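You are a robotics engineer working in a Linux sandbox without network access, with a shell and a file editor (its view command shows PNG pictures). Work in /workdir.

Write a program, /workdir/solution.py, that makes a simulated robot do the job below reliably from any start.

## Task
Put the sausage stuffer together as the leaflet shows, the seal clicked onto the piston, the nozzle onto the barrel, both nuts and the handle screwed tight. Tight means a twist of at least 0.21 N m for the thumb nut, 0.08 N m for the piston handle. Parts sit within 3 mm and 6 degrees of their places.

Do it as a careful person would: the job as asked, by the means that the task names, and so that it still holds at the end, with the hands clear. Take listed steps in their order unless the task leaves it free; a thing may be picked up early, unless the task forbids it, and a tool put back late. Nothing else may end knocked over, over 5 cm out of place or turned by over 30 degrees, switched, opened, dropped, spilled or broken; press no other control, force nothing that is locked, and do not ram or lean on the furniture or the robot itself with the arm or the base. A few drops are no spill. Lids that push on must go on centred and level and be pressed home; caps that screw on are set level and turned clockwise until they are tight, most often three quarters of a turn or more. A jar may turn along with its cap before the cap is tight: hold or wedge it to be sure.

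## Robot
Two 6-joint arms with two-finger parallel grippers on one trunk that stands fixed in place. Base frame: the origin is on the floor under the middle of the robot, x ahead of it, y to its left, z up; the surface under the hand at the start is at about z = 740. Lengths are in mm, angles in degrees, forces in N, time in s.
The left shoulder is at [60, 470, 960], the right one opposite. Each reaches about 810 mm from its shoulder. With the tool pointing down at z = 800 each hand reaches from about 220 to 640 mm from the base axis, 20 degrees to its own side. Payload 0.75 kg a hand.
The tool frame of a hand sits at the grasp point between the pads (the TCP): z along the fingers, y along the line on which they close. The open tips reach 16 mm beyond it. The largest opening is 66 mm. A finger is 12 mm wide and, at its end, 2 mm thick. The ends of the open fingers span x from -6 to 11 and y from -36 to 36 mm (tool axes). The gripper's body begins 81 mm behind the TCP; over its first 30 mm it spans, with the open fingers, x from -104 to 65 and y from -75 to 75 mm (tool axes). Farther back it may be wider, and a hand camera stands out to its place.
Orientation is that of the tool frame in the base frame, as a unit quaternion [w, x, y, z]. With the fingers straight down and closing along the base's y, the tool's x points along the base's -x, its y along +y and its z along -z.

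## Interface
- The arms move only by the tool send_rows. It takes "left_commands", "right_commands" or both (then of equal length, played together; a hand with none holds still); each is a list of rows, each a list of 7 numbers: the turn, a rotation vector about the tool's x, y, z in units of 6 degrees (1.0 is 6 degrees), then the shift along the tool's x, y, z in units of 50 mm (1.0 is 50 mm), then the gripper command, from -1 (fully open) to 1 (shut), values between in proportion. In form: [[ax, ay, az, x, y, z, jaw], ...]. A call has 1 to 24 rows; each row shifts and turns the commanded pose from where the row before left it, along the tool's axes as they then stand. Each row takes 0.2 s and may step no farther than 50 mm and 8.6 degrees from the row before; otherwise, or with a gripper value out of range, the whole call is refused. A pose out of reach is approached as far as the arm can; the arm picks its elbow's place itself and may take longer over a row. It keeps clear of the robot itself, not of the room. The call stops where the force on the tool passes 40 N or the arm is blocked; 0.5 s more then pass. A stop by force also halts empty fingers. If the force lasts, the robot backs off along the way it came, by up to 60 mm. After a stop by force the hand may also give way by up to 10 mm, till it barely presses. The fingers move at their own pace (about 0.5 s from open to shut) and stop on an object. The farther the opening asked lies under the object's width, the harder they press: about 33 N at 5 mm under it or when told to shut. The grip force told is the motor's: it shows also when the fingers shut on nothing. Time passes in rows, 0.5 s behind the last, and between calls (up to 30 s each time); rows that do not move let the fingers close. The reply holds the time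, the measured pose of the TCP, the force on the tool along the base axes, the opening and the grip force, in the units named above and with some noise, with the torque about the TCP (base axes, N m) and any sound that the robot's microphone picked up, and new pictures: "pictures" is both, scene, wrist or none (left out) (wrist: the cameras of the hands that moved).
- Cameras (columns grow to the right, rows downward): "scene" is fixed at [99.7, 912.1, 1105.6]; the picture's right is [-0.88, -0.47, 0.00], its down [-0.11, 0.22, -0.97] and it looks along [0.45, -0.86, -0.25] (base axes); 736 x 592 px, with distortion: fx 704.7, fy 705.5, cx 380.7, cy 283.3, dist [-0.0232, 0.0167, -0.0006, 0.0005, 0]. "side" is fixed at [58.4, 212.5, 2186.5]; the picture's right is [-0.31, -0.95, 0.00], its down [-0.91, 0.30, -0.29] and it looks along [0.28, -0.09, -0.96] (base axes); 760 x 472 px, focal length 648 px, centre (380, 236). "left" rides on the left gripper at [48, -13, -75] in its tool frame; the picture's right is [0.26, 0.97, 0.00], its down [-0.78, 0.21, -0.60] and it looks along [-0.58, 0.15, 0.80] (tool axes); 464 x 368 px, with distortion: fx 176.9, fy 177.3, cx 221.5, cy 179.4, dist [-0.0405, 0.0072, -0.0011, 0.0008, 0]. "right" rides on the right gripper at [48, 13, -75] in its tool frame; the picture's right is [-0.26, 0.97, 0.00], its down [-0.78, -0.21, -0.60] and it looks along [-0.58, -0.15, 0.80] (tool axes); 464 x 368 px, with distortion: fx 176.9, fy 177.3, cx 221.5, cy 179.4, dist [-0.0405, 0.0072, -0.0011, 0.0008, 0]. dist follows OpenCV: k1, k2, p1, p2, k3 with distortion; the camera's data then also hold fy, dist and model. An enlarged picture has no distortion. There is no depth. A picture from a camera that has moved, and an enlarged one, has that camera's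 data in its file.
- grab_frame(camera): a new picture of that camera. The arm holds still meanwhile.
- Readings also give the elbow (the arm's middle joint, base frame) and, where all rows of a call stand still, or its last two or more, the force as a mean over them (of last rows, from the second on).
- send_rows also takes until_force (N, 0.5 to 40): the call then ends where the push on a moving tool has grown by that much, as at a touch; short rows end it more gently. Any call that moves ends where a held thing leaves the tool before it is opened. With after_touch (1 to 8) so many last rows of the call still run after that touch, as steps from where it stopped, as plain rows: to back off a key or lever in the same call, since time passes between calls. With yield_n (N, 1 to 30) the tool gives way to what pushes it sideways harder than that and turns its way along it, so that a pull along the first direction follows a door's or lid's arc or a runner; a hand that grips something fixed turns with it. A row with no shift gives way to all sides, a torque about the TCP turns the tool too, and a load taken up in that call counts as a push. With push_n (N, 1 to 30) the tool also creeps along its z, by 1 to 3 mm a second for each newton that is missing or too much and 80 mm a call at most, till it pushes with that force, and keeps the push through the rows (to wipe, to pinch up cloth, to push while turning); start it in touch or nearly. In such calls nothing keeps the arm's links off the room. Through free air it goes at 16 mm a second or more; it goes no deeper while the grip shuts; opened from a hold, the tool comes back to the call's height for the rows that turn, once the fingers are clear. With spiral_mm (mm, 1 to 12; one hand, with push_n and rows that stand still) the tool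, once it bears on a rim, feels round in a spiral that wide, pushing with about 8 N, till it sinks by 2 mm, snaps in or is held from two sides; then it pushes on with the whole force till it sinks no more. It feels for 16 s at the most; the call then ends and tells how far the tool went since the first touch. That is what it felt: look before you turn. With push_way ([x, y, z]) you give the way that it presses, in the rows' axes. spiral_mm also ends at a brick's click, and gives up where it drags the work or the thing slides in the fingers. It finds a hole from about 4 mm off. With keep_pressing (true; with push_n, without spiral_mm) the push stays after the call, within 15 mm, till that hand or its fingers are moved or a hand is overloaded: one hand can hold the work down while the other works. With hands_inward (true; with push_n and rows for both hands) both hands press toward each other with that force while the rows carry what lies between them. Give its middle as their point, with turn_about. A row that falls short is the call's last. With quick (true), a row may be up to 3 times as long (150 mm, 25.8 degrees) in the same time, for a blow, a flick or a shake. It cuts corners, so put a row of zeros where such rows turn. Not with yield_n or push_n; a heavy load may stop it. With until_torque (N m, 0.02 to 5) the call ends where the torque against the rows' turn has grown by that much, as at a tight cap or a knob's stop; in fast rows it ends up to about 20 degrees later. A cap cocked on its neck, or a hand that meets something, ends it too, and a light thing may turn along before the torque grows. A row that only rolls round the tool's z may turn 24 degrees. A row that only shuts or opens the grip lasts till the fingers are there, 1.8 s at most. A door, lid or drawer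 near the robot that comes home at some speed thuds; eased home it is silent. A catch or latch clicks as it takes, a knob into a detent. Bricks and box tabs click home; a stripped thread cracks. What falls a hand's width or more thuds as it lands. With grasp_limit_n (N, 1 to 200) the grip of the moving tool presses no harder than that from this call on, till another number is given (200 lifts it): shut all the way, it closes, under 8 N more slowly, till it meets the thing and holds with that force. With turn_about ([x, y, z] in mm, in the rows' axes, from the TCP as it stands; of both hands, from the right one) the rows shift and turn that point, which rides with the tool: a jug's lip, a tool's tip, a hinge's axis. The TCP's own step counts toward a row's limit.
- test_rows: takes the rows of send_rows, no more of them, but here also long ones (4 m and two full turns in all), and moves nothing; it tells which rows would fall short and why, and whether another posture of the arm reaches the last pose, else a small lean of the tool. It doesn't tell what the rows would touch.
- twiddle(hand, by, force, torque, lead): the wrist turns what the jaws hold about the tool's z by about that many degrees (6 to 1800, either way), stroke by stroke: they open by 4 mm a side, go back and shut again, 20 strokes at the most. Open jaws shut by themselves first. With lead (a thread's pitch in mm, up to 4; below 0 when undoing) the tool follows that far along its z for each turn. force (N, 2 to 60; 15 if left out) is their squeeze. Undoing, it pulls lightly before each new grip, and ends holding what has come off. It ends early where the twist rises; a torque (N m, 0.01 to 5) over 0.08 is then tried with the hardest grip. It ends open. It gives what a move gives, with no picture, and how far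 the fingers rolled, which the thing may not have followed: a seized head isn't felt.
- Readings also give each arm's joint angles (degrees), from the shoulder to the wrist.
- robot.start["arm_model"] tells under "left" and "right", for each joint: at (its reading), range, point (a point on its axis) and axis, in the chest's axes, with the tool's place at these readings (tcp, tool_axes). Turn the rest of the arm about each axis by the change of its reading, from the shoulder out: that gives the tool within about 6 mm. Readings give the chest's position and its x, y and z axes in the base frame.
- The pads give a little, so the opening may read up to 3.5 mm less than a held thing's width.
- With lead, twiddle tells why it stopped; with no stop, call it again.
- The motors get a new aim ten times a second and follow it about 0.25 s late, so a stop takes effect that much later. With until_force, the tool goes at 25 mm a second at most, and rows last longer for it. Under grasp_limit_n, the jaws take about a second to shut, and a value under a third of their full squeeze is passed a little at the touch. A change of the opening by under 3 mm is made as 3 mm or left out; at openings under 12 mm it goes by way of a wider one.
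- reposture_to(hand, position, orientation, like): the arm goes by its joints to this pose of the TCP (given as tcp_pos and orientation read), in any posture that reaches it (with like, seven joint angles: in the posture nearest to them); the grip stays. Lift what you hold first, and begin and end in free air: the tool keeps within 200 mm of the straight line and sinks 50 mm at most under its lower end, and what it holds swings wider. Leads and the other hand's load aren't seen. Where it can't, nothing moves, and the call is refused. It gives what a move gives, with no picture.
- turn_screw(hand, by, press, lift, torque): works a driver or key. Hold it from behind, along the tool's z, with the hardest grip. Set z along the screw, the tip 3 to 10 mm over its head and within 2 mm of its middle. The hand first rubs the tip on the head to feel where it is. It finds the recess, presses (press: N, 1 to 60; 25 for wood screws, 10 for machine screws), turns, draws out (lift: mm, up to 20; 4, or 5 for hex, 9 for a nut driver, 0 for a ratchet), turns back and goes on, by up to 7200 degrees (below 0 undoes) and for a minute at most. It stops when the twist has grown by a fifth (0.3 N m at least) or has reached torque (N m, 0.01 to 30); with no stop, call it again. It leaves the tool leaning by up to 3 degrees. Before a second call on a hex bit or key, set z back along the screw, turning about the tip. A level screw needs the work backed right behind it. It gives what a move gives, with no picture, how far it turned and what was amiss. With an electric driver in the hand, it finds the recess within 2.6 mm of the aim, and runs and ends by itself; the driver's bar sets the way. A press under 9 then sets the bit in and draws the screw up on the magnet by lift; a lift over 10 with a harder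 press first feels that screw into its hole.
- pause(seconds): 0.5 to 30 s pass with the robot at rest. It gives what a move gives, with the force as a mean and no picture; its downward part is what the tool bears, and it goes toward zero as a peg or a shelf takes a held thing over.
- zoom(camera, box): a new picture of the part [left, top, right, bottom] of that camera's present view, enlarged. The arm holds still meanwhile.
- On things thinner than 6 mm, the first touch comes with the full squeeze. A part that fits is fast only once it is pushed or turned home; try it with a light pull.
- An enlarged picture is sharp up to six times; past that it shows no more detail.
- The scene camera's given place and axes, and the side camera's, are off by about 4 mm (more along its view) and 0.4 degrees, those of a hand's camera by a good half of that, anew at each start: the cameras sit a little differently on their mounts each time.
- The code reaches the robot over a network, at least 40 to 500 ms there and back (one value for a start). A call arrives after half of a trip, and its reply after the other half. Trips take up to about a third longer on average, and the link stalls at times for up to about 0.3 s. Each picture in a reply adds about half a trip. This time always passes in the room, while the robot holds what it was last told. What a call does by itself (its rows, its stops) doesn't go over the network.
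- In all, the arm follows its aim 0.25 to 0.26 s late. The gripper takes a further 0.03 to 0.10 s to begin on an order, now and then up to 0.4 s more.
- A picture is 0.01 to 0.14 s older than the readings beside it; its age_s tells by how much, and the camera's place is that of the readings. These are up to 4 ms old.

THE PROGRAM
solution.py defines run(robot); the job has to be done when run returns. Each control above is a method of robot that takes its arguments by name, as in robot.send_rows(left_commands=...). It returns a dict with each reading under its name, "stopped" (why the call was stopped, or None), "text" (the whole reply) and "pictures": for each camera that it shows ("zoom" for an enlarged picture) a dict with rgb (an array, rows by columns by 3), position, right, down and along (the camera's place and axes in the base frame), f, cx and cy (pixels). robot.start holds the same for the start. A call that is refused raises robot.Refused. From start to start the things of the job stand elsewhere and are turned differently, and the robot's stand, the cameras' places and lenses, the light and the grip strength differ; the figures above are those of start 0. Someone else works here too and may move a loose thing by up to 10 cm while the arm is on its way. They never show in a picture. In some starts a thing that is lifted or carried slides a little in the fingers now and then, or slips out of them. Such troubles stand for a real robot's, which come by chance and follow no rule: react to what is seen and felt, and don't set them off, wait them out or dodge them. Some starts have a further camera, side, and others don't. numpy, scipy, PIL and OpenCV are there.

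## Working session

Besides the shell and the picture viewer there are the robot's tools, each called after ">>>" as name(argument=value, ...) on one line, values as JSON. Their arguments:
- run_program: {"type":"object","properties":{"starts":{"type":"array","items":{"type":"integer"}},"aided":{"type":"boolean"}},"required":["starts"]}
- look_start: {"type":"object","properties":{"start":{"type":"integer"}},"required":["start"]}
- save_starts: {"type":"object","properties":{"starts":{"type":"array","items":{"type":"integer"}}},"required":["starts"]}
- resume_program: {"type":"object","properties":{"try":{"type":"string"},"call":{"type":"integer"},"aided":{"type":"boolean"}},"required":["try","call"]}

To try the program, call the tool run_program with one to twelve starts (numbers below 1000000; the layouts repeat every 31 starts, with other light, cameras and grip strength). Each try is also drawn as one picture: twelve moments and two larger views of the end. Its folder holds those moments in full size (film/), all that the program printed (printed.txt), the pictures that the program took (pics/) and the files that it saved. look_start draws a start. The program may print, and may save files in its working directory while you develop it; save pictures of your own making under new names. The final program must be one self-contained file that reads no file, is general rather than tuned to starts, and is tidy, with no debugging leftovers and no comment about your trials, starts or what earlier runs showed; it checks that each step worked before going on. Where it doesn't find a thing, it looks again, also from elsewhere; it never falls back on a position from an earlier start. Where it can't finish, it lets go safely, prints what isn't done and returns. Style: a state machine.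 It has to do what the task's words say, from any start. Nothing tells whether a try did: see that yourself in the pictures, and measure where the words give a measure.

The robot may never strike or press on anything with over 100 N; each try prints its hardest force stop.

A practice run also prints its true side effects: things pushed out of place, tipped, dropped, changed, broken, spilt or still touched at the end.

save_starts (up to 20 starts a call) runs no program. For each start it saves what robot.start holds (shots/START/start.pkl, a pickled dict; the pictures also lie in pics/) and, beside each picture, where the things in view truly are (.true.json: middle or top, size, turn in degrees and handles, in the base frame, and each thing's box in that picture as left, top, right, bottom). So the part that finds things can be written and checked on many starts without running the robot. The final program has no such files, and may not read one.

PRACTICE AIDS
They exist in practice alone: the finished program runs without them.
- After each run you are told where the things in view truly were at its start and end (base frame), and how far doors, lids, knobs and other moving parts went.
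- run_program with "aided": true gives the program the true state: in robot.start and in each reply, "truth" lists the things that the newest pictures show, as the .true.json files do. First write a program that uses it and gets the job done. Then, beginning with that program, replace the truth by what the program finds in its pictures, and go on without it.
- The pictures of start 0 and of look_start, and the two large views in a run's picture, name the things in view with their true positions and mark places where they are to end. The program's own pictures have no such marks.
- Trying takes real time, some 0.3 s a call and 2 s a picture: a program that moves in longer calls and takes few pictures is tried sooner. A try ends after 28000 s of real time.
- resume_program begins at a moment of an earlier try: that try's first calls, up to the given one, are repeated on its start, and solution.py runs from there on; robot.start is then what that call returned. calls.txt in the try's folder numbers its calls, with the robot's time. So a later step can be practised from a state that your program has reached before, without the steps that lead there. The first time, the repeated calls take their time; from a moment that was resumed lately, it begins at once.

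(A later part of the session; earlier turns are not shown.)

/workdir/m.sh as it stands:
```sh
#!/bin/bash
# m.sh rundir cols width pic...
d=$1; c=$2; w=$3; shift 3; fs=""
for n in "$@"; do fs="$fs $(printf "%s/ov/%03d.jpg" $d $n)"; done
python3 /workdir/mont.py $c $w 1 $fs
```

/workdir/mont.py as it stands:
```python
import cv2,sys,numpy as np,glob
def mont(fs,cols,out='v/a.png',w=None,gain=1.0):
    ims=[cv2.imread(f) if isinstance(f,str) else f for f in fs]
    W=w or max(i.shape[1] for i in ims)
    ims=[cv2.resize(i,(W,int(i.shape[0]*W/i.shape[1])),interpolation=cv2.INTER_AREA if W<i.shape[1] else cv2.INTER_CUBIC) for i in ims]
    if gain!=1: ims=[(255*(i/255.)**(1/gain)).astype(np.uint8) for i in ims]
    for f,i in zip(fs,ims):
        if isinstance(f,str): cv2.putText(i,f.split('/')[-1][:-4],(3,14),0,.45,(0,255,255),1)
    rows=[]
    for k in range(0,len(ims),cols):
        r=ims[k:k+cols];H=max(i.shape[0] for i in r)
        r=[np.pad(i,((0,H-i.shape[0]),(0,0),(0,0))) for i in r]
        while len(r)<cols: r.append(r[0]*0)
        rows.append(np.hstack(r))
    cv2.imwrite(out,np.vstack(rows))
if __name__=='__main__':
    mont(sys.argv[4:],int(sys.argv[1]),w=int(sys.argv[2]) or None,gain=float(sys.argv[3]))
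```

>>> run_program(starts=[3,5,6,7,8,9,16,18,19,22,33,66])

```text
start 3: the program ran to its end; ended at 1074 s after 754 calls; force stops 0; side effects: none; picture: runs/039_start3/film.png
truly, at the start (base frame, mm): stuffer base middle [501.0, -191.0, 826.0], turned -80.0 degrees; stuffer barrel middle [538.0, 195.0, 799.0], turned -94.0 degrees; stuffer piston middle [508.0, -588.0, 836.0], turned -94.0 degrees; guide bridge middle [368.0, -551.0, 751.0], turned -5.0 degrees; sausage nozzle middle [407.0, 70.0, 764.0], turned -94.0 degrees; piston seal middle [516.0, -468.0, 750.0], turned -94.0 degrees; thumb nut middle [358.0, 250.0, 754.0], turned -75.0 degrees; thumb nut middle [348.0, -338.0, 750.0], turned -131.0 degrees; piston handle middle [321.0, -440.0, 759.0], turned 79.0 degrees; parts tray middle [427.0, -522.0, 745.0], turned -94.0 degrees; parts tray middle [471.0, 140.0, 752.0], turned -94.0 degrees
truly, at the end (base frame, mm): stuffer base middle [379.0, -136.0, 826.0], turned -159.0 degrees; stuffer barrel middle [373.0, -120.0, 814.0], turned -161.0 degrees; stuffer piston middle [379.0, -137.0, 855.0], turned -8.0 degrees; guide bridge middle [379.0, -136.0, 897.0], turned 21.0 degrees; sausage nozzle middle [344.0, -37.0, 781.0], turned -161.0 degrees; piston seal middle [379.0, -137.0, 777.0], turned -11.0 degrees; thumb nut middle [309.0, -162.0, 914.0], turned -3.0 degrees; thumb nut middle [449.0, -109.0, 914.0], turned -22.0 degrees; piston handle middle [379.0, -137.0, 953.0], turned 162.0 degrees; parts tray middle [427.0, -522.0, 745.0], turned -94.0 degrees
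SURVEY
trouble: the left arm can't reach
planning again: the left arm can't reach
RECOVER
SURVEY
BASE
BASE
BASE
BARREL
planning again: the left arm can't reach
NOZZLE
SEAL
PISTON
BRIDGE
NUT
NUT
HANDLE
CHECK
the stuffer is together

start 5: the program ran to its end; ended at 1387 s after 840 calls; force stops 0; side effects: none; picture: runs/039_start5/film.png
truly, at the start (base frame, mm): stuffer base middle [507.0, -9.0, 826.0], turned -75.0 degrees; stuffer barrel middle [499.0, 391.0, 799.0], turned -88.0 degrees; stuffer piston middle [529.0, -419.0, 836.0], turned -153.0 degrees; guide bridge middle [434.0, -312.0, 751.0], turned -95.0 degrees; sausage nozzle middle [383.0, 252.0, 764.0], turned -88.0 degrees; piston seal middle [523.0, -293.0, 750.0], turned -117.0 degrees; thumb nut middle [513.0, 277.0, 754.0], turned 97.0 degrees; thumb nut middle [375.0, -348.0, 754.0], turned -82.0 degrees; piston handle middle [308.0, -297.0, 759.0], turned -114.0 degrees; parts tray middle [438.0, 329.0, 752.0], turned -88.0 degrees; parts tray middle [449.0, -313.0, 745.0], turned -95.0 degrees
truly, at the end (base frame, mm): stuffer base middle [387.0, -34.0, 826.0], turned -81.0 degrees; stuffer barrel middle [371.0, -37.0, 814.0], turned -82.0 degrees; stuffer piston middle [388.0, -35.0, 855.0], turned 118.0 degrees; guide bridge middle [387.0, -35.0, 897.0], turned -81.0 degrees; sausage nozzle middle [283.0, -49.0, 780.0], turned -82.0 degrees; piston seal middle [388.0, -35.0, 777.0], turned 156.0 degrees; thumb nut middle [375.0, 40.0, 914.0], turned -126.0 degrees; thumb nut middle [400.0, -108.0, 914.0], turned 54.0 degrees; piston handle middle [388.0, -35.0, 953.0], turned -132.0 degrees; parts tray middle [438.0, 330.0, 752.0], turned -88.0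 degrees; parts tray middle [449.0, -313.0, 745.0], turned -95.0 degrees
SURVEY
trouble: not found: barrel
RECOVER
SURVEY
BASE
BASE
BASE
BASE
BARREL
NOZZLE
SEAL
PISTON
BRIDGE
NUT
NUT
HANDLE
CHECK
trouble: no clear way for the left arm
planning again: no clear way for the left arm
RECOVER
CHECK
the stuffer is together

start 6: the program ran to its end; ended at 1166 s after 808 calls; force stops 0; side effects: none; picture: runs/039_start6/film.png
truly, at the start (base frame, mm): stuffer base middle [414.0, -97.0, 826.0], turned -170.0 degrees; stuffer barrel middle [397.0, 238.0, 799.0], turned -96.0 degrees; stuffer piston middle [402.0, -499.0, 836.0], turned 40.0 degrees; guide bridge middle [323.0, -436.0, 751.0], turned -97.0 degrees; sausage nozzle middle [263.0, 117.0, 764.0], turned -96.0 degrees; piston seal middle [420.0, -351.0, 750.0], turned -115.0 degrees; thumb nut middle [253.0, 199.0, 754.0], turned 5.0 degrees; thumb nut middle [246.0, -473.0, 754.0], turned -139.0 degrees; piston handle middle [238.0, -337.0, 759.0], turned -92.0 degrees; parts tray middle [328.0, 185.0, 752.0], turned -96.0 degrees; leaflet middle [681.0, 129.0, 873.0], turned -87.0 degrees; parts tray middle [338.0, -438.0, 745.0], turned -97.0 degrees; oregano shaker middle [595.0, -401.0, 786.0], turned -90.0 degrees; checked napkin middle [661.0, -199.0, 764.0], its own corners [[566.0, -213.0, 741.0], [617.0, -116.0, 740.0], [700.0, -129.0, 741.0], [688.0, -330.0, 743.0]], 24% lying open
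truly, at the end (base frame, mm): stuffer base middle [342.0, -56.0, 826.0], turned 161.0 degrees; stuffer barrel middle [347.0, -41.0, 814.0], turned 160.0 degrees; stuffer piston middle [342.0, -57.0, 855.0], turned -6.0 degrees; guide bridge middle [341.0, -57.0, 897.0], turned 161.0 degrees; sausage nozzle middle [377.0, 43.0, 781.0], turned 160.0 degrees; piston seal middle [342.0, -57.0, 777.0], turned -170.0 degrees; thumb nut middle [271.0, -32.0, 914.0], turned 54.0 degrees; thumb nut middle [413.0, -80.0, 914.0], turned 35.0 degrees; piston handle middle [342.0, -57.0, 953.0], turned -96.0 degrees; parts tray middle [338.0, -438.0, 745.0], turned -97.0 degrees; parts tray middle [328.0, 187.0, 752.0], turned -96.0 degrees; oregano shaker middle [595.0, -401.0, 786.0], turned -90.0 degrees; fennel shaker middle [595.0, -477.0, 786.0], turned -90.0 degrees; parmesan shaker middle [595.0, -553.0, 786.0], turned -90.0 degrees; parts tray middle [595.0, -515.0, 745.0], turned -90.0 degrees
SURVEY
trouble: not found: barrel
RECOVER
SURVEY
BASE
BASE
BARREL
NOZZLE
trouble: the nozzle slipped out of the left hand
RECOVER
NOZZLE
SEAL
PISTON
BRIDGE
NUT
NUT
HANDLE
CHECK
the stuffer is together

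start 7: the program ran to its end; ended at 1148 s after 765 calls; force stops 0; side effects: none; picture: runs/039_start7/film.png
truly, at the start (base frame, mm): stuffer base middle [440.0, -4.0, 826.0], turned 69.0 degrees; stuffer barrel middle [514.0, 374.0, 799.0], turned -92.0 degrees; stuffer piston middle [513.0, -374.0, 836.0], turned -90.0 degrees; guide bridge middle [412.0, -315.0, 751.0], turned -90.0 degrees; sausage nozzle middle [388.0, 243.0, 764.0], turned -92.0 degrees; piston seal middle [511.0, -254.0, 750.0], turned -90.0 degrees; thumb nut middle [331.0, 405.0, 754.0], turned 178.0 degrees; thumb nut middle [327.0, -430.0, 754.0], turned -138.0 degrees; piston handle middle [316.0, -198.0, 759.0], turned -65.0 degrees; parts tray middle [448.0, 316.0, 752.0], turned -92.0 degrees; parts tray middle [427.0, -315.0, 745.0], turned -90.0 degrees
truly, at the end (base frame, mm): stuffer base middle [366.0, -38.0, 826.0], turned 120.0 degrees; stuffer barrel middle [380.0, -30.0, 814.0], turned 120.0 degrees; stuffer piston middle [365.0, -40.0, 855.0], turned 37.0 degrees; guide bridge middle [365.0, -39.0, 897.0], turned -60.0 degrees; sausage nozzle middle [457.0, 13.0, 781.0], turned 120.0 degrees; piston seal middle [365.0, -40.0, 777.0], turned -2.0 degrees; thumb nut middle [328.0, 27.0, 914.0], turned -64.0 degrees; thumb nut middle [403.0, -103.0, 914.0], turned -4.0 degrees; piston handle middle [365.0, -40.0, 953.0], turned 107.0 degrees; parts tray middle [427.0, -315.0, 745.0], turned -90.0 degrees; parts tray middle [448.0, 317.0, 752.0], turned -92.0 degrees
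SURVEY
BASE
BASE
BASE
BARREL
NOZZLE
trouble: the nozzle slipped out of the left hand
RECOVER
NOZZLE
SEAL
PISTON
BRIDGE
NUT
NUT
trouble: the second nut is not where it was
RECOVER
NUT
HANDLE
CHECK
the stuffer is together

start 8: the program ran to its end; ended at 1155 s after 796 calls; force stops 0; side effects: none; picture: runs/039_start8/film.png
truly, at the start (base frame, mm): stuffer base middle [524.0, -51.0, 826.0], turned -113.0 degrees; stuffer barrel middle [532.0, 359.0, 799.0], turned -89.0 degrees; stuffer piston middle [311.0, -457.0, 836.0], turned 140.0 degrees; guide bridge middle [435.0, -393.0, 751.0], turned -104.0 degrees; sausage nozzle middle [413.0, 222.0, 764.0], turned -89.0 degrees; piston seal middle [537.0, -337.0, 750.0], turned 177.0 degrees; thumb nut middle [555.0, 285.0, 754.0], turned 92.0 degrees; thumb nut middle [318.0, -326.0, 754.0], turned 57.0 degrees; piston handle middle [413.0, -289.0, 759.0], turned -109.0 degrees; parts tray middle [449.0, -397.0, 745.0], turned -104.0 degrees; parts tray middle [470.0, 298.0, 752.0], turned -89.0 degrees; oregano shaker middle [695.0, -301.0, 786.0], turned -90.0 degrees; fennel shaker middle [695.0, -377.0, 786.0], turned -90.0 degrees; parmesan shaker middle [695.0, -453.0, 786.0], turned -90.0 degrees; parts tray middle [695.0, -415.0, 745.0], turned -90.0 degrees; checked napkin middle [761.0, -99.0, 764.0], its own corners [[666.0, -113.0, 741.0], [717.0, -16.0, 740.0], [800.0, -29.0, 741.0], [788.0, -230.0, 743.0]], 24% lying open
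truly, at the end (base frame, mm): stuffer base middle [407.0, -51.0, 826.0], turned -67.0 degrees; stuffer barrel middle [391.0, -58.0, 814.0], turned -68.0 degrees; stuffer piston middle [406.0, -52.0, 855.0], turned -144.0 degrees; guide bridge middle [407.0, -51.0, 897.0], turned -67.0 degrees; sausage nozzle middle [309.0, -91.0, 781.0], turned -68.0 degrees; piston seal middle [406.0, -52.0, 777.0], turned -117.0 degrees; thumb nut middle [377.0, 18.0, 914.0], turned -112.0 degrees; thumb nut middle [436.0, -120.0, 914.0], turned 147.0 degrees; piston handle middle [498.0, -208.0, 774.0], turned -95.0 degrees; parts tray middle [525.0, -299.0, 755.0], turned -96.0 degrees; oregano shaker middle [723.0, -301.0, 786.0], turned -95.0 degrees; fennel shaker middle [715.0, -376.0, 786.0], turned -95.0 degrees; checked napkin middle [761.0, -99.0, 764.0], its own corners [[666.0, -113.0, 741.0], [717.0, -16.0, 740.0], [800.0, -29.0, 741.0], [788.0, -230.0, 743.0]], 24% lying open; parts tray middle [713.0, -414.0, 745.0], turned -95.0 degrees; parmesan shaker middle [709.0, -452.0, 786.0], turned -95.0 degrees; chili shaker middle [701.0, -528.0, 786.0], turned -96.0 degrees
SURVEY
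trouble: not found: barrel
RECOVER
SURVEY
BASE
BASE
BASE
BASE
BARREL
NOZZLE
trouble: the nozzle does not click on
RECOVER
NOZZLE
SEAL
PISTON
BRIDGE
NUT
trouble: the first nut is not where it was
RECOVER
NUT
NUT
HANDLE
trouble: the handle is not where it was
RECOVER
HANDLE
trouble: the handle is not where it was
RECOVER
HANDLE
trouble: the handle is not where it was
RECOVER
not done: handle

start 9: the program ran to its end; ended at 1141 s after 717 calls; force stops 0; side effects: none; picture: runs/039_start9/film.png
truly, at the start (base frame, mm): stuffer base middle [447.0, 64.0, 826.0], turned -50.0 degrees; stuffer barrel middle [472.0, 423.0, 799.0], turned -95.0 degrees; stuffer piston middle [472.0, -312.0, 836.0], turned 84.0 degrees; guide bridge middle [381.0, -281.0, 751.0], turned -78.0 degrees; sausage nozzle middle [338.0, 300.0, 764.0], turned -95.0 degrees; piston seal middle [475.0, -207.0, 750.0], turned -89.0 degrees; thumb nut middle [532.0, 301.0, 754.0], turned 144.0 degrees; thumb nut middle [272.0, -374.0, 754.0], turned -125.0 degrees; piston handle middle [260.0, -213.0, 759.0], turned -74.0 degrees; parts tray middle [403.0, 369.0, 752.0], turned -95.0 degrees; parts tray middle [391.0, -268.0, 745.0], turned -89.0 degrees; oregano shaker middle [645.0, -201.0, 786.0], turned -90.0 degrees; fennel shaker middle [645.0, -277.0, 786.0], turned -90.0 degrees; checked napkin middle [711.0, 1.0, 764.0], its own corners [[616.0, -13.0, 741.0], [667.0, 84.0, 740.0], [750.0, 71.0, 741.0], [738.0, -130.0, 743.0]], 24% lying open
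truly, at the end (base frame, mm): stuffer base middle [350.0, -7.0, 826.0], turned -144.0 degrees; stuffer barrel middle [341.0, 7.0, 814.0], turned -146.0 degrees; stuffer piston middle [350.0, -8.0, 855.0], turned 37.0 degrees; guide bridge middle [350.0, -7.0, 897.0], turned -144.0 degrees; sausage nozzle middle [291.0, 80.0, 781.0], turned -146.0 degrees; piston seal middle [350.0, -8.0, 777.0], turned 2.0 degrees; thumb nut middle [411.0, 37.0, 914.0], turned 13.0 degrees; thumb nut middle [289.0, -51.0, 914.0], turned -9.0 degrees; piston handle middle [350.0, -8.0, 953.0], turned -108.0 degrees; parts tray middle [403.0, 369.0, 752.0], turned -95.0 degrees; parts tray middle [391.0, -268.0, 745.0], turned -89.0 degrees; chili shaker middle [645.0, -429.0, 786.0], turned -90.0 degrees; parmesan shaker middle [645.0, -353.0, 786.0], turned -90.0 degrees
SURVEY
BASE
BASE
BASE
BASE
BARREL
NOZZLE
SEAL
PISTON
BRIDGE
NUT
NUT
HANDLE
CHECK
the stuffer is together

start 16: the program ran to its end; ended at 1235 s after 863 calls; force stops 0; side effects: none; picture: runs/039_start16/film.png
truly, at the start (base frame, mm): stuffer base middle [518.0, 74.0, 826.0], turned 110.0 degrees; stuffer barrel middle [570.0, 421.0, 799.0], turned -92.0 degrees; stuffer piston middle [556.0, -350.0, 836.0], turned -92.0 degrees; guide bridge middle [459.0, -286.0, 751.0], turned -92.0 degrees; sausage nozzle middle [444.0, 291.0, 764.0], turned -92.0 degrees; piston seal middle [567.0, -222.0, 750.0], turned -39.0 degrees; thumb nut middle [378.0, 404.0, 754.0], turned -92.0 degrees; thumb nut middle [366.0, -75.0, 750.0], turned 7.0 degrees; piston handle middle [359.0, -325.0, 759.0], turned -149.0 degrees; parts tray middle [505.0, 363.0, 752.0], turned -92.0 degrees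; parts tray middle [474.0, -287.0, 745.0], turned -92.0 degrees
truly, at the end (base frame, mm): stuffer base middle [394.0, 102.0, 826.0], turned 95.0 degrees; stuffer barrel middle [410.0, 103.0, 814.0], turned 93.0 degrees; stuffer piston middle [393.0, 102.0, 855.0], turned 1.0 degrees; guide bridge middle [394.0, 102.0, 897.0], turned -85.0 degrees; sausage nozzle middle [498.0, 109.0, 781.0], turned 93.0 degrees; piston seal middle [393.0, 102.0, 777.0], turned 30.0 degrees; thumb nut middle [387.0, 177.0, 914.0], turned 10.0 degrees; thumb nut middle [400.0, 27.0, 914.0], turned -109.0 degrees; piston handle middle [393.0, 102.0, 953.0], turned -29.0 degrees; parts tray middle [474.0, -287.0, 745.0], turned -92.0 degrees; parts tray middle [504.0, 363.0, 752.0], turned -92.0 degrees
SURVEY
BASE
BASE
BASE
BASE
BASE
BARREL
NOZZLE
SEAL
PISTON
BRIDGE
NUT
NUT
HANDLE
planning again: the left arm can't reach
trouble: the left arm can't reach
planning again: the left arm can't reach
RECOVER
HANDLE
CHECK
the stuffer is together

start 18: the program ran to its end; ended at 1311 s after 784 calls; force stops 0; side effects: none; picture: runs/039_start18/film.png
truly, at the start (base frame, mm): stuffer base middle [486.0, 154.0, 826.0], turned 174.0 degrees; stuffer barrel middle [510.0, 474.0, 799.0], turned -97.0 degrees; stuffer piston middle [514.0, -293.0, 836.0], turned -22.0 degrees; guide bridge middle [434.0, -226.0, 751.0], turned -87.0 degrees; sausage nozzle middle [374.0, 354.0, 764.0], turned -97.0 degrees; piston seal middle [507.0, -134.0, 750.0], turned 165.0 degrees; thumb nut middle [468.0, 363.0, 754.0], turned -45.0 degrees; thumb nut middle [412.0, -45.0, 750.0], turned -84.0 degrees; piston handle middle [332.0, -130.0, 759.0], turned -1.0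 degrees; parts tray middle [440.0, 422.0, 752.0], turned -97.0 degrees; parts tray middle [449.0, -225.0, 745.0], turned -87.0 degrees; leaflet middle [765.0, 419.0, 873.0], turned -91.0 degrees; oregano shaker middle [695.0, -151.0, 786.0], turned -90.0 degrees; fennel shaker middle [695.0, -227.0, 786.0], turned -90.0 degrees
truly, at the end (base frame, mm): stuffer base middle [368.0, 57.0, 826.0], turned -127.0 degrees; stuffer barrel middle [354.0, 68.0, 814.0], turned -128.0 degrees; stuffer piston middle [367.0, 57.0, 855.0], turned 81.0 degrees; guide bridge middle [368.0, 57.0, 897.0], turned -127.0 degrees; sausage nozzle middle [285.0, 122.0, 781.0], turned -128.0 degrees; piston seal middle [367.0, 57.0, 777.0], turned -145.0 degrees; thumb nut middle [413.0, 117.0, 914.0], turned -172.0 degrees; thumb nut middle [323.0, -3.0, 914.0], turned 109.0 degrees; piston handle middle [367.0, 57.0, 953.0], turned 91.0 degrees; parts tray middle [440.0, 422.0, 752.0], turned -97.0 degrees; parts tray middle [449.0, -225.0, 745.0], turned -87.0 degrees
SURVEY
BASE
BASE
BASE
BASE
BARREL
NOZZLE
SEAL
PISTON
BRIDGE
NUT
trouble: the first nut is not where it was
RECOVER
NUT
NUT
HANDLE
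CHECK
the stuffer is together

start 19: the program ran to its end; ended at 1241 s after 737 calls; force stops 0; side effects: none; picture: runs/039_start19/film.png
truly, at the start (base frame, mm): stuffer base middle [456.0, 110.0, 826.0], turned 2.0 degrees; stuffer barrel middle [486.0, 470.0, 799.0], turned -89.0 degrees; stuffer piston middle [532.0, -273.0, 836.0], turned -81.0 degrees; guide bridge middle [424.0, -230.0, 751.0], turned -81.0 degrees; sausage nozzle middle [367.0, 334.0, 764.0], turned -89.0 degrees; piston seal middle [513.0, -154.0, 750.0], turned -81.0 degrees; thumb nut middle [530.0, 329.0, 754.0], turned 71.0 degrees; thumb nut middle [351.0, -185.0, 754.0], turned 72.0 degrees; piston handle middle [370.0, -26.0, 755.0], turned 179.0 degrees; parts tray middle [439.0, -227.0, 745.0], turned -81.0 degrees; parts tray middle [423.0, 409.0, 752.0], turned -89.0 degrees; oregano shaker middle [695.0, -151.0, 786.0], turned -90.0 degrees
truly, at the end (base frame, mm): stuffer base middle [388.0, 121.0, 826.0], turned 24.0 degrees; stuffer barrel middle [395.0, 106.0, 814.0], turned 23.0 degrees; stuffer piston middle [388.0, 122.0, 855.0], turned -170.0 degrees; guide bridge middle [388.0, 122.0, 897.0], turned -155.0 degrees; sausage nozzle middle [429.0, 25.0, 781.0], turned 23.0 degrees; piston seal middle [388.0, 122.0, 777.0], turned 176.0 degrees; thumb nut middle [456.0, 153.0, 914.0], turned -160.0 degrees; thumb nut middle [319.0, 90.0, 914.0], turned -121.0 degrees; piston handle middle [388.0, 121.0, 953.0], turned -160.0 degrees; parts tray middle [423.0, 410.0, 752.0], turned -89.0 degrees; parts tray middle [439.0, -227.0, 745.0], turned -81.0 degrees
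SURVEY
BASE
BASE
BASE
BARREL
NOZZLE
SEAL
planning again: no clear way for the left arm
planning again: no clear way for the left arm
planning again: no clear way for the left arm
planning again: no clear way for the left arm
planning again: no clear way for the left arm
planning again: no clear way for the left arm
planning again: no clear way for the left arm
planning again: no clear way for the left arm
trouble: the seal could not be fetched
RECOVER
SEAL
PISTON
BRIDGE
NUT
NUT
HANDLE
CHECK
the stuffer is together

start 22: the program ran to its end; ended at 1428 s after 813 calls; force stops 0; side effects: none; picture: runs/039_start22/film.png
truly, at the start (base frame, mm): stuffer base middle [409.0, 128.0, 826.0], turned -29.0 degrees; stuffer barrel middle [408.0, 465.0, 799.0], turned -99.0 degrees; stuffer piston middle [416.0, -289.0, 836.0], turned 0.0 degrees; guide bridge middle [328.0, -254.0, 751.0], turned -89.0 degrees; sausage nozzle middle [267.0, 351.0, 764.0], turned -99.0 degrees; piston seal middle [226.0, -248.0, 750.0], turned -5.0 degrees; thumb nut middle [304.0, 408.0, 754.0], turned 73.0 degrees; thumb nut middle [264.0, -332.0, 754.0], turned -156.0 degrees; piston handle middle [436.0, -51.0, 755.0], turned 171.0 degrees; parts tray middle [336.0, 416.0, 752.0], turned -99.0 degrees; parts tray middle [343.0, -254.0, 745.0], turned -89.0 degrees; oregano shaker middle [595.0, -151.0, 786.0], turned -90.0 degrees; fennel shaker middle [595.0, -227.0, 786.0], turned -90.0 degrees; parmesan shaker middle [595.0, -303.0, 786.0], turned -90.0 degrees; leaflet middle [726.0, 383.0, 873.0], turned -88.0 degrees; parts tray middle [595.0, -265.0, 745.0], turned -90.0 degrees
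truly, at the end (base frame, mm): stuffer base middle [337.0, 78.0, 826.0], turned 10.0 degrees; stuffer barrel middle [340.0, 61.0, 814.0], turned 9.0 degrees; stuffer piston middle [337.0, 78.0, 855.0], turned -177.0 degrees; guide bridge middle [337.0, 77.0, 897.0], turned 10.0 degrees; sausage nozzle middle [353.0, -26.0, 781.0], turned 9.0 degrees; piston seal middle [337.0, 78.0, 777.0], turned -96.0 degrees; thumb nut middle [411.0, 91.0, 914.0], turned 127.0 degrees; thumb nut middle [263.0, 64.0, 914.0], turned 62.0 degrees; piston handle middle [337.0, 78.0, 953.0], turned -47.0 degrees; parts tray middle [336.0, 416.0, 752.0], turned -99.0 degrees; parts tray middle [342.0, -254.0, 745.0], turned -89.0 degrees; chili shaker middle [595.0, -379.0, 786.0], turned -90.0 degrees; parmesan shaker middle [595.0, -303.0, 786.0], turned -90.0 degrees; fennel shaker middle [595.0, -227.0, 786.0], turned -90.0 degrees; parts tray middle [595.0, -265.0, 745.0], turned -90.0 degrees
SURVEY
BASE
BASE
BASE
BASE
BARREL
NOZZLE
SEAL
PISTON
BRIDGE
planning again: no clear way for the left arm
planning again: no clear way for the left arm
planning again: no clear way for the left arm
planning again: no clear way for the left arm
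planning again: no clear way for the left arm
planning again: no clear way for the left arm
planning again: no clear way for the left arm
planning again: no clear way for the left arm
trouble: the bridge could not be fetched
RECOVER
trouble: no clear way for the left arm
planning again: no clear way for the left arm
RECOVER
BRIDGE
NUT
NUT
HANDLE
CHECK
the stuffer is together

start 33: the program ran to its end; ended at 1014 s after 679 calls; force stops 0; side effects: none; picture: runs/039_start33/film.png
truly, at the start (base frame, mm): stuffer base middle [434.0, -30.0, 826.0], turned -78.0 degrees; stuffer barrel middle [403.0, 366.0, 799.0], turned -91.0 degrees; stuffer piston middle [404.0, -450.0, 836.0], turned -90.0 degrees; guide bridge middle [304.0, -389.0, 751.0], turned -90.0 degrees; sausage nozzle middle [278.0, 234.0, 764.0], turned -91.0 degrees; piston seal middle [386.0, -308.0, 750.0], turned -141.0 degrees; thumb nut middle [235.0, 353.0, 754.0], turned -106.0 degrees; thumb nut middle [245.0, -439.0, 754.0], turned -101.0 degrees; piston handle middle [299.0, -187.0, 755.0], turned -100.0 degrees; parts tray middle [319.0, -389.0, 745.0], turned -90.0 degrees; oregano shaker middle [595.0, -301.0, 786.0], turned -90.0 degrees; parts tray middle [338.0, 308.0, 752.0], turned -91.0 degrees; fennel shaker middle [595.0, -377.0, 786.0], turned -90.0 degrees; checked napkin middle [661.0, -99.0, 764.0], its own corners [[566.0, -113.0, 741.0], [617.0, -16.0, 740.0], [700.0, -29.0, 741.0], [688.0, -230.0, 743.0]], 24% lying open
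truly, at the end (base frame, mm): stuffer base middle [393.0, -51.0, 826.0], turned -76.0 degrees; stuffer barrel middle [377.0, -56.0, 814.0], turned -76.0 degrees; stuffer piston middle [394.0, -52.0, 855.0], turned -91.0 degrees; guide bridge middle [394.0, -52.0, 897.0], turned 104.0 degrees; sausage nozzle middle [291.0, -76.0, 780.0], turned -77.0 degrees; piston seal middle [394.0, -52.0, 777.0], turned 103.0 degrees; thumb nut middle [338.0, 225.0, 757.0], turned -7.0 degrees; thumb nut middle [245.0, -439.0, 754.0], turned -101.0 degrees; piston handle middle [299.0, -187.0, 755.0], turned -100.0 degrees; parts tray middle [319.0, -389.0, 745.0], turned -90.0 degrees; parmesan shaker middle [595.0, -453.0, 786.0], turned -90.0 degrees; chili shaker middle [595.0, -529.0, 786.0], turned -90.0 degrees; fennel shaker middle [595.0, -377.0, 786.0], turned -90.0 degrees; parts tray middle [338.0, 308.0, 752.0], turned -91.0 degrees; parts tray middle [595.0, -415.0, 745.0], turned -90.0 degrees; oregano shaker middle [595.0, -301.0, 786.0], turned -90.0 degrees
SURVEY
trouble: not found: barrel
RECOVER
SURVEY
BASE
BASE
BASE
BARREL
NOZZLE
SEAL
PISTON
BRIDGE
NUT
trouble: the first nut slipped out of the left hand
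RECOVER
trouble: not found: first nut
RECOVER
trouble: not found: first nut
RECOVER
trouble: not found: first nut
RECOVER
trouble: not found: first nut
RECOVER
not done: first nut, second nut, handle

start 66: the program ran to its end; ended at 426 s after 246 calls; force stops 0; side effects: none; picture: runs/039_start66/film.png
truly, at the start (base frame, mm): stuffer base middle [515.0, 10.0, 826.0], turned -90.0 degrees; stuffer barrel middle [505.0, 384.0, 799.0], turned -98.0 degrees; stuffer piston middle [495.0, -401.0, 836.0], turned -90.0 degrees; guide bridge middle [338.0, -357.0, 751.0], turned -105.0 degrees; sausage nozzle middle [366.0, 267.0, 764.0], turned -98.0 degrees; piston seal middle [527.0, -264.0, 750.0], turned -91.0 degrees; thumb nut middle [340.0, 322.0, 754.0], turned 103.0 degrees; thumb nut middle [510.0, -197.0, 754.0], turned 172.0 degrees; piston handle middle [293.0, -130.0, 755.0], turned 118.0 degrees; parts tray middle [441.0, -322.0, 745.0], turned -91.0 degrees; oregano shaker middle [695.0, -251.0, 786.0], turned -90.0 degrees; parts tray middle [434.0, 333.0, 752.0], turned -98.0 degrees; fennel shaker middle [695.0, -327.0, 786.0], turned -90.0 degrees; checked napkin middle [761.0, -49.0, 764.0], its own corners [[666.0, -63.0, 741.0], [717.0, 34.0, 740.0], [800.0, 21.0, 741.0], [788.0, -180.0, 743.0]], 24% lying open; parts tray middle [695.0, -365.0, 745.0], turned -90.0 degrees; parmesan shaker middle [695.0, -403.0, 786.0], turned -90.0 degrees
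truly, at the end (base frame, mm): stuffer base middle [515.0, 10.0, 826.0], turned -90.0 degrees; stuffer barrel middle [499.0, 10.0, 814.0], turned -90.0 degrees; stuffer piston middle [516.0, 10.0, 855.0], turned -104.0 degrees; guide bridge middle [338.0, -357.0, 751.0], turned -105.0 degrees; sausage nozzle middle [411.0, 9.0, 781.0], turned -90.0 degrees; piston seal middle [516.0, 10.0, 777.0], turned 55.0 degrees; thumb nut middle [340.0, 323.0, 754.0], turned 103.0 degrees; thumb nut middle [511.0, -197.0, 754.0], turned 172.0 degrees; piston handle middle [293.0, -130.0, 755.0], turned 118.0 degrees; parts tray middle [434.0, 334.0, 752.0], turned -98.0 degrees; checked napkin middle [761.0, -49.0, 764.0], its own corners [[666.0, -63.0, 741.0], [717.0, 34.0, 740.0], [800.0, 21.0, 741.0], [788.0, -180.0, 743.0]], 24% lying open; oregano shaker middle [695.0, -251.0, 786.0], turned -90.0 degrees; parts tray middle [441.0, -322.0, 745.0], turned -91.0 degrees; fennel shaker middle [695.0, -327.0, 786.0], turned -90.0 degrees; leaflet middle [775.0, 321.0, 873.0], turned -81.0 degrees
SURVEY
BASE
BARREL
NOZZLE
SEAL
PISTON
BRIDGE
trouble: the bridge can't be brought to its place
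planning again: the bridge can't be brought to its place
BASE
BRIDGE
trouble: the bridge can't be brought to its place
planning again: the bridge can't be brought to its place
BASE
BRIDGE
trouble: the bridge can't be brought to its place
planning again: the bridge can't be brought to its place
BASE
BRIDGE
trouble: the bridge can't be brought to its place
planning again: the bridge can't be brought to its place
BASE
BRIDGE
trouble: the bridge can't be brought to its place
planning again: the bridge can't be brought to its place
BASE
BRIDGE
trouble: the bridge can't be brought to its place
planning again: the bridge can't be brought to its place
BASE
not done: bridge, first nut, second nut, handle
```

```bash
cd /workdir; for s in 3 5 6 7 8 9 16 18 19 22 33 66; do echo "== $s"; grep -A1 'TROUBLE\|SHUN\|^END' runs/039_start$s/log.txt | grep -v '^--\|^  pic\|SAVED\|REACH' | cut -c1-230 | uniq | head -14; done
```

```text
== 3
TROUBLE SURVEY NoWay("the left arm can't reach") call 0
   at run > go > survey > glide > line > solve
 SHUN the left arm can't reach [('left', '(286.8 -24.0 1018.4 | yaw 179.7 tilt 178.6)')] run > go > survey > glide > line > solve call 0
 SHUN the left arm can't reach [('left', '(407.0 -103.9 909.0 | yaw 140.7 tilt 155.7)')] bring > carry_on > arrive > go > travel > solve call 95
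 PUT left (546.3 58.1 744.0 | yaw 105.2 tilt 0.0)
END done ['barrel', 'bridge', 'first nut', 'handle', 'nozzle', 'piston', 'seal', 'second nut'] clock 1074 real 2021
== 5
TROUBLE SURVEY Trouble('not found: barrel') call 102
   at run > go > survey > search
TROUBLE CHECK NoWay('no clear way for the left arm') call 813
   at run > go > check > park > travel
 SHUN no clear way for the left arm [('left', '(310.0 420.0 1070.0 | yaw 168.0 tilt 180.0)')] run > go > check > park > travel call 813
END done ['barrel', 'bridge', 'first nut', 'handle', 'nozzle', 'piston', 'seal', 'second nut'] clock 1387 real 2349
== 6
TROUBLE SURVEY Trouble('not found: barrel') call 108
   at run > go > survey > search
TROUBLE NOZZLE Dropped('the nozzle slipped out of the left hand') call 202
   at run > go > fit_nozzle > bring > carry_on > arrive > go_near > go > travel > follow > play
END done ['barrel', 'bridge', 'first nut', 'handle', 'nozzle', 'piston', 'seal', 'second nut'] clock 1166 real 2075
== 7
TROUBLE NOZZLE Dropped('the nozzle slipped out of the left hand') call 123
   at run > go > fit_nozzle > bring > carry_on > arrive > go_near > go > travel > follow > play
TROUBLE NUT Trouble('the second nut is not where it was') call 464
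   at run > go > fit_screw > bring > fetch > take > reach_for > watch
END done ['barrel', 'bridge', 'first nut', 'handle', 'nozzle', 'piston', 'seal', 'second nut'] clock 1148 real 2004
== 8
TROUBLE SURVEY Trouble('not found: barrel') call 103
   at run > go > survey > search
TROUBLE NOZZLE Trouble('the nozzle does not click on') call 280
   at run > go > fit_nozzle
TROUBLE NUT Trouble('the first nut is not where it was') call 510
   at run > go > fit_screw > bring > fetch > take > reach_for > watch
TROUBLE HANDLE Trouble('the handle is not where it was') call 770
   at run > go > fit_screw > bring > fetch > take > reach_for > watch
TROUBLE HANDLE Trouble('the handle is not where it was') call 786
   at run > go > fit_screw > bring > fetch > take > reach_for > watch
TROUBLE HANDLE Trouble('the handle is not where it was') call 796
   at run > go > fit_screw > bring > fetch > take > reach_for > watch
END done ['barrel', 'bridge', 'first nut', 'nozzle', 'piston', 'seal', 'second nut'] clock 1154 real 1949
== 9
END done ['barrel', 'bridge', 'first nut', 'handle', 'nozzle', 'piston', 'seal', 'second nut'] clock 1141 real 2047
== 16
 SHUN the left arm can't reach [('left', '(591.6 328.8 804.1 | yaw -168.7 tilt 134.8)')] bring > fetch > relay > put_down > go > travel > solve call 673
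TROUBLE HANDLE NoWay("the left arm can't reach") call 689
   at run > go > fit_screw > start_thread > solve
 SHUN the left arm can't reach [('left', '(400.4 133.3 970.2 | yaw -82.4 tilt 134.4)')] run > go > fit_screw > start_thread > solve call 689
END done ['barrel', 'bridge', 'first nut', 'handle', 'nozzle', 'piston', 'seal', 'second nut'] clock 1235 real 2244
== 18
TROUBLE NUT Trouble('the first nut is not where it was') call 330
   at run > go > fit_screw > bring > fetch > take > reach_for > watch
END done ['barrel', 'bridge', 'first nut', 'handle', 'nozzle', 'piston', 'seal', 'second nut'] clock 1311 real 2190
== 19
 SHUN no clear way for the left arm [('left', '(310.0 420.0 1070.0 | yaw 168.0 tilt 180.0)')] bring > fetch > take > reach_for > park > travel call 164
TROUBLE SEAL Trouble('the seal could not be fetched') call 164
   at run > go > fit_seal > bring
END done ['barrel', 'bridge', 'first nut', 'handle', 'nozzle', 'piston', 'seal', 'second nut'] clock 1241 real 2078
== 22
 SHUN no clear way for the left arm [('left', '(310.0 420.0 1070.0 | yaw 168.0 tilt 180.0)')] bring > fetch > take > reach_for > park > travel call 313
TROUBLE BRIDGE Trouble('the bridge could not be fetched') call 313
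   at run > go > fit_bridge > bring
TROUBLE RECOVER NoWay('no clear way for the left arm') call 316
   at run > go > recover > clear_hands > park > travel
 SHUN no clear way for the left arm [('left', '(310.0 420.0 1070.0 | yaw 168.0 tilt 180.0)')] run > go > recover > clear_hands > park > travel call 316
END done ['barrel', 'bridge', 'first nut', 'handle', 'nozzle', 'piston', 'seal', 'second nut'] clock 1428 real 2353
== 33
TROUBLE SURVEY Trouble('not found: barrel') call 111
   at run > go > survey > search
TROUBLE NUT Dropped('the first nut slipped out of the left hand') call 425
   at run > go > fit_screw > bring > carry_on > arrive > go_near > go > travel > follow > play
TROUBLE RECOVER Trouble('not found: first nut') call 489
   at run > go > recover > search
TROUBLE RECOVER Trouble('not found: first nut') call 551
   at run > go > recover > search
TROUBLE RECOVER Trouble('not found: first nut') call 614
   at run > go > recover > search
TROUBLE RECOVER Trouble('not found: first nut') call 679
   at run > go > recover > search
END done ['barrel', 'bridge', 'nozzle', 'piston', 'seal'] clock 1013 real 1606
== 66
TROUBLE BRIDGE OutOfReach("the bridge can't be brought to its place") call 246
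   at run > go > fit_bridge > bring > fetch
 SHUN the bridge can't be brought to its place [] run > go > fit_bridge > bring > fetch call 246
TROUBLE BRIDGE OutOfReach("the bridge can't be brought to its place") call 246
   at run > go > fit_bridge > bring > fetch
 SHUN the bridge can't be brought to its place [] run > go > fit_bridge > bring > fetch call 246
TROUBLE BRIDGE OutOfReach("the bridge can't be brought to its place") call 246
   at run > go > fit_bridge > bring > fetch
 SHUN the bridge can't be brought to its place [] run > go > fit_bridge > bring > fetch call 246
TROUBLE BRIDGE OutOfReach("the bridge can't be brought to its place") call 246
   at run > go > fit_bridge > bring > fetch
 SHUN the bridge can't be brought to its place [] run > go > fit_bridge > bring > fetch call 246
TROUBLE BRIDGE OutOfReach("the bridge can't be brought to its place") call 246
   at run > go > fit_bridge > bring > fetch
```

```bash
cd /workdir && for s in 5 6 8 33; do echo "== $s"; awk '/STATE RECOVER/{exit} {print}' runs/039_start$s/log.txt | grep 'barrel\|facing' | cut -c1-170 | head -24; done
```

```text
== 5
  facing 179.0
  pic 8 sweep left barrel f=244 step 8.9 0.3s: 1.02 (519 391); 0.66 (400 152); 0.51 (316 442)
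  pic 9 try left barrel tilt0 level f=561 score 0.79 n422 s0.8 (521.0 389.4 744.3 | yaw -97.9 tilt 0.3)
  facing None
  pic 10 try left barrel tilt0 lean f=561 score 0.78 n419 s0.5 (521.1 389.4 744.3 | yaw -97.1 tilt 0.4)
  facing None
  pic 11 try left barrel tilt0 level f=455 score 0.63 n438 s1.1 (521.1 389.4 744.0 | yaw 86.4 tilt 0.4)
  facing None
  pic 12 try left barrel tilt0 lean f=455 score 0.63 n438 s0.8 (521.1 389.5 744.0 | yaw 86.4 tilt 0.5)
  facing None
  pic 23 sweep left barrel f=293 step 7.6 0.3s: 1.10 (524 394); 0.58 (501 280); 0.51 (486 371)
  pic 24 try left barrel tilt0 level f=827 score 0.78 n434 s1.2 (521.9 393.8 745.8 | yaw 58.0 tilt 0.6)
  facing None
  pic 25 try left barrel tilt0 lean f=827 score 0.77 n436 s0.5 (522.2 393.9 745.6 | yaw 58.6 tilt 0.7)
  facing None
  pic 26 try left barrel tilt0 level f=812 score 0.61 n552 s1.1 (521.7 393.7 745.8 | yaw -122.7 tilt 0.5)
  facing None
  pic 27 try left barrel tilt0 lean f=812 score 0.62 n552 s0.4 (522.6 394.0 745.3 | yaw -121.2 tilt 0.8)
  facing None
  pic 31 sweep left barrel f=246 step 9.0 0.2s: 0.75 (519 391); 0.64 (400 228); 0.63 (476 314)
  pic 32 try left barrel tilt0 level f=742 score 0.72 n368 s1.2 (519.4 393.3 743.8 | yaw -35.7 tilt 0.5)
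  facing None
  pic 33 try left barrel tilt0 lean f=742 score 0.70 n369 s0.5 (519.7 393.3 743.9 | yaw -35.6 tilt 0.5)
  facing None
== 6
  facing -1.0
  pic 11 sweep left barrel f=255 step 8.7 1.0s: 1.08 (410 237); 0.58 (410 -44); 0.54 (317 323)
  pic 12 try left barrel tilt0 level f=597 score 0.95 n408 s1.1 (413.3 241.2 744.0 | yaw -67.7 tilt 0.4)
  facing None
  pic 13 try left barrel tilt0 lean f=597 score 0.96 n410 s1.0 (413.3 241.2 744.0 | yaw -71.3 tilt 0.4)
  facing None
  pic 14 try left barrel tilt0 level f=480 score 0.74 n429 s1.4 (413.2 241.2 744.0 | yaw 93.8 tilt 0.3)
  facing None
  pic 15 try left barrel tilt0 lean f=480 score 0.72 n427 s1.3 (413.3 241.1 743.9 | yaw 95.6 tilt 0.4)
  facing None
  pic 24 sweep left barrel f=295 step 7.6 0.3s: 1.26 (414 241); 0.74 (265 241); 0.50 (265 47)
  pic 25 try left barrel tilt0 level f=820 score 0.92 n463 s0.5 (414.3 241.3 743.7 | yaw 33.5 tilt 0.2)
  facing None
  pic 26 try left barrel tilt0 lean f=820 score 0.92 n464 s0.2 (414.3 241.3 743.6 | yaw 31.7 tilt 0.2)
  facing None
  pic 27 try left barrel tilt0 level f=738 score 0.72 n535 s0.6 (414.2 241.2 743.6 | yaw -150.8 tilt 0.2)
  facing None
  pic 28 try left barrel tilt0 lean f=738 score 0.72 n531 s0.1 (414.3 241.2 743.5 | yaw -147.3 tilt 0.2)
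  facing None
  pic 29 sweep left barrel f=253 step 8.8 0.3s: 0.96 (410 246); 0.68 (275 289); 0.65 (275 101)
  pic 30 try left barrel tilt0 level f=721 score 0.84 n435 s1.0 (413.4 242.6 743.5 | yaw -6.0 tilt 0.2)
  facing None
  pic 31 try left barrel tilt0 lean f=721 score 0.83 n438 s0.8 (412.8 242.9 743.8 | yaw -4.6 tilt 0.3)
  facing None
== 8
  facing 1.0
  pic 8 sweep left barrel f=253 step 8.7 0.3s: 1.28 (540 358); 0.62 (447 204); 0.57 (396 392)
  pic 9 try left barrel tilt0 level f=689 score 0.94 n516 s1.0 (541.4 360.2 745.4 | yaw -60.0 tilt 0.3)
  facing None
  pic 10 try left barrel tilt0 lean f=689 score 0.95 n518 s0.7 (541.5 360.3 745.4 | yaw -63.4 tilt 0.4)
  facing None
  pic 11 try left barrel tilt0 level f=572 score 0.78 n536 s1.0 (542.0 360.1 745.3 | yaw 123.2 tilt 0.4)
  facing None
  pic 12 try left barrel tilt0 lean f=572 score 0.76 n536 s1.0 (541.6 361.1 745.6 | yaw 116.0 tilt 0.8)
  facing None
  pic 23 sweep left barrel f=274 step 8.1 0.3s: 0.69 (562 106); 0.67 (491 154); 0.62 (547 363)
  pic 24 try left barrel tilt0 level f=813 score 0.23 n337 s1.2 (555.5 109.2 742.6 | yaw -4.6 tilt 0.2)
  pic 25 try left barrel tilt0 lean f=813 score 0.24 n327 s1.3 (553.9 109.6 739.2 | yaw -5.1 tilt 2.1)
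  pic 26 try left barrel tilt0 level f=774 score 0.20 n373 s1.0 (495.1 151.0 740.7 | yaw 0.5 tilt 0.2)
  pic 27 try left barrel tilt0 lean f=774 score 0.25 n360 s2.0 (484.1 157.6 734.4 | yaw -1.9 tilt 7.5)
  pic 31 sweep left barrel f=267 step 8.3 0.3s: 0.76 (341 403); 0.60 (483 403); 0.59 (459 235)
  pic 32 try left barrel tilt0 level f=490 score 0.18 n462 s0.5 (341.4 404.4 744.9 | yaw -111.7 tilt 0.0)
  pic 33 try left barrel tilt0 lean f=490 score 0.21 n465 s0.8 (338.1 398.7 743.5 | yaw -116.3 tilt 2.9)
  pic 34 try left barrel tilt0 level f=487 score 0.16 n528 s0.6 (340.5 404.1 744.1 | yaw 56.6 tilt 0.2)
  pic 35 try left barrel tilt0 lean f=487 score 0.18 n510 s0.8 (343.5 399.6 742.3 | yaw 57.7 tilt 2.6)
  pic 57 sweep right barrel f=262 step 8.4 0.2s: 0.76 (470 -234); 0.63 (436 34); 0.54 (661 -243)
  pic 58 try right barrel tilt0 level f=498 score 0.20 n442 s0.7 (467.7 -233.2 741.1 | yaw 7.0 tilt 0.0)
  pic 59 try right barrel tilt0 lean f=498 score 0.20 n439 s1.7 (473.9 -222.3 737.4 | yaw 0.5 tilt 6.2)
  pic 60 try right barrel tilt0 level f=457 score 0.19 n427 s1.1 (467.6 -233.2 739.5 | yaw -135.7 tilt 0.1)
== 33
  facing None
  facing None
  facing None
  facing 1.0
  pic 14 sweep left barrel f=244 step 8.9 0.3s: 0.93 (421 353); 0.55 (278 114); 0.55 (379 404)
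  pic 15 try left barrel tilt0 level f=594 score 0.90 n371 s1.2 (422.0 359.6 745.7 | yaw -37.3 tilt 0.2)
  facing None
  pic 16 try left barrel tilt0 lean f=594 score 0.90 n370 s1.0 (422.0 359.5 745.7 | yaw -36.7 tilt 0.2)
  facing None
  pic 17 try left barrel tilt0 level f=482 score 0.69 n398 s0.9 (422.2 359.2 745.5 | yaw 89.5 tilt 0.2)
  facing None
  pic 18 try left barrel tilt0 lean f=482 score 0.70 n398 s0.7 (422.2 359.1 745.5 | yaw 89.6 tilt 0.2)
  facing None
  pic 27 sweep left barrel f=216 step 10.3 0.4s: 1.21 (426 357); 0.57 (387 338); 0.51 (426 143)
  pic 28 try left barrel tilt0 level f=638 score 0.95 n399 s1.2 (420.6 357.9 746.1 | yaw 25.2 tilt 0.2)
  facing None
  pic 29 try left barrel tilt0 lean f=638 score 0.95 n397 s0.9 (420.6 357.9 746.1 | yaw 23.1 tilt 0.2)
  facing None
  pic 30 try left barrel tilt0 level f=556 score 0.78 n431 s1.1 (420.8 358.0 745.9 | yaw -152.8 tilt 0.1)
  facing None
  pic 31 try left barrel tilt0 lean f=556 score 0.78 n432 s0.9 (420.7 358.0 746.0 | yaw -152.3 tilt 0.2)
  facing None
  pic 32 sweep left barrel f=270 step 8.2 0.5s: 0.62 (245 166); 0.59 (420 359); 0.58 (332 343)
  pic 33 try left barrel tilt0 level f=707 score 0.17 n386 s0.6 (243.2 166.2 743.6 | yaw -103.9 tilt 0.0)
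```

```bash
cd /workdir && ./m.sh runs/039_start6 3 460 11 12 14 24 25 30 && cp v/a.png v/b.png && ./m.sh runs/039_start8 3 460 8 9 23 31; grep -n "facing [0-9-]" -B1 -A1 runs/039_start6/log.txt | cut -c1-150
```

```text
4-  pic 2 try scene base tilt0 level f=2710 score 0.80 n1316 s1.1 (415.5 -92.1 743.1 | yaw 99.9 tilt 0.5)
5:  facing -1.0
6-  pic 3 try scene base tilt0 level f=2710 score 0.81 n1313 s1.1 (415.5 -92.1 743.1 | yaw 99.9 tilt 0.5)
--
202-  pic 168 try left barrel tilt0 level f=827 score 0.90 n407 s0.7 (415.5 240.0 744.2 | yaw 28.9 tilt 0.0)
203:  facing 145.0
204-  pic 169 try left barrel tilt0 level f=827 score 0.87 n538 s0.7 (415.5 240.0 744.2 | yaw 173.9 tilt 0.0)
205-  pic 170 try left barrel tilt0 lean f=827 score 0.87 n538 s0.7 (415.5 240.1 744.2 | yaw 173.9 tilt 0.0)
206:  facing 1.0
207-  pic 171 try left barrel tilt0 lean f=827 score 0.86 n537 s0.6 (415.5 240.0 744.2 | yaw 173.9 tilt 0.0)
```

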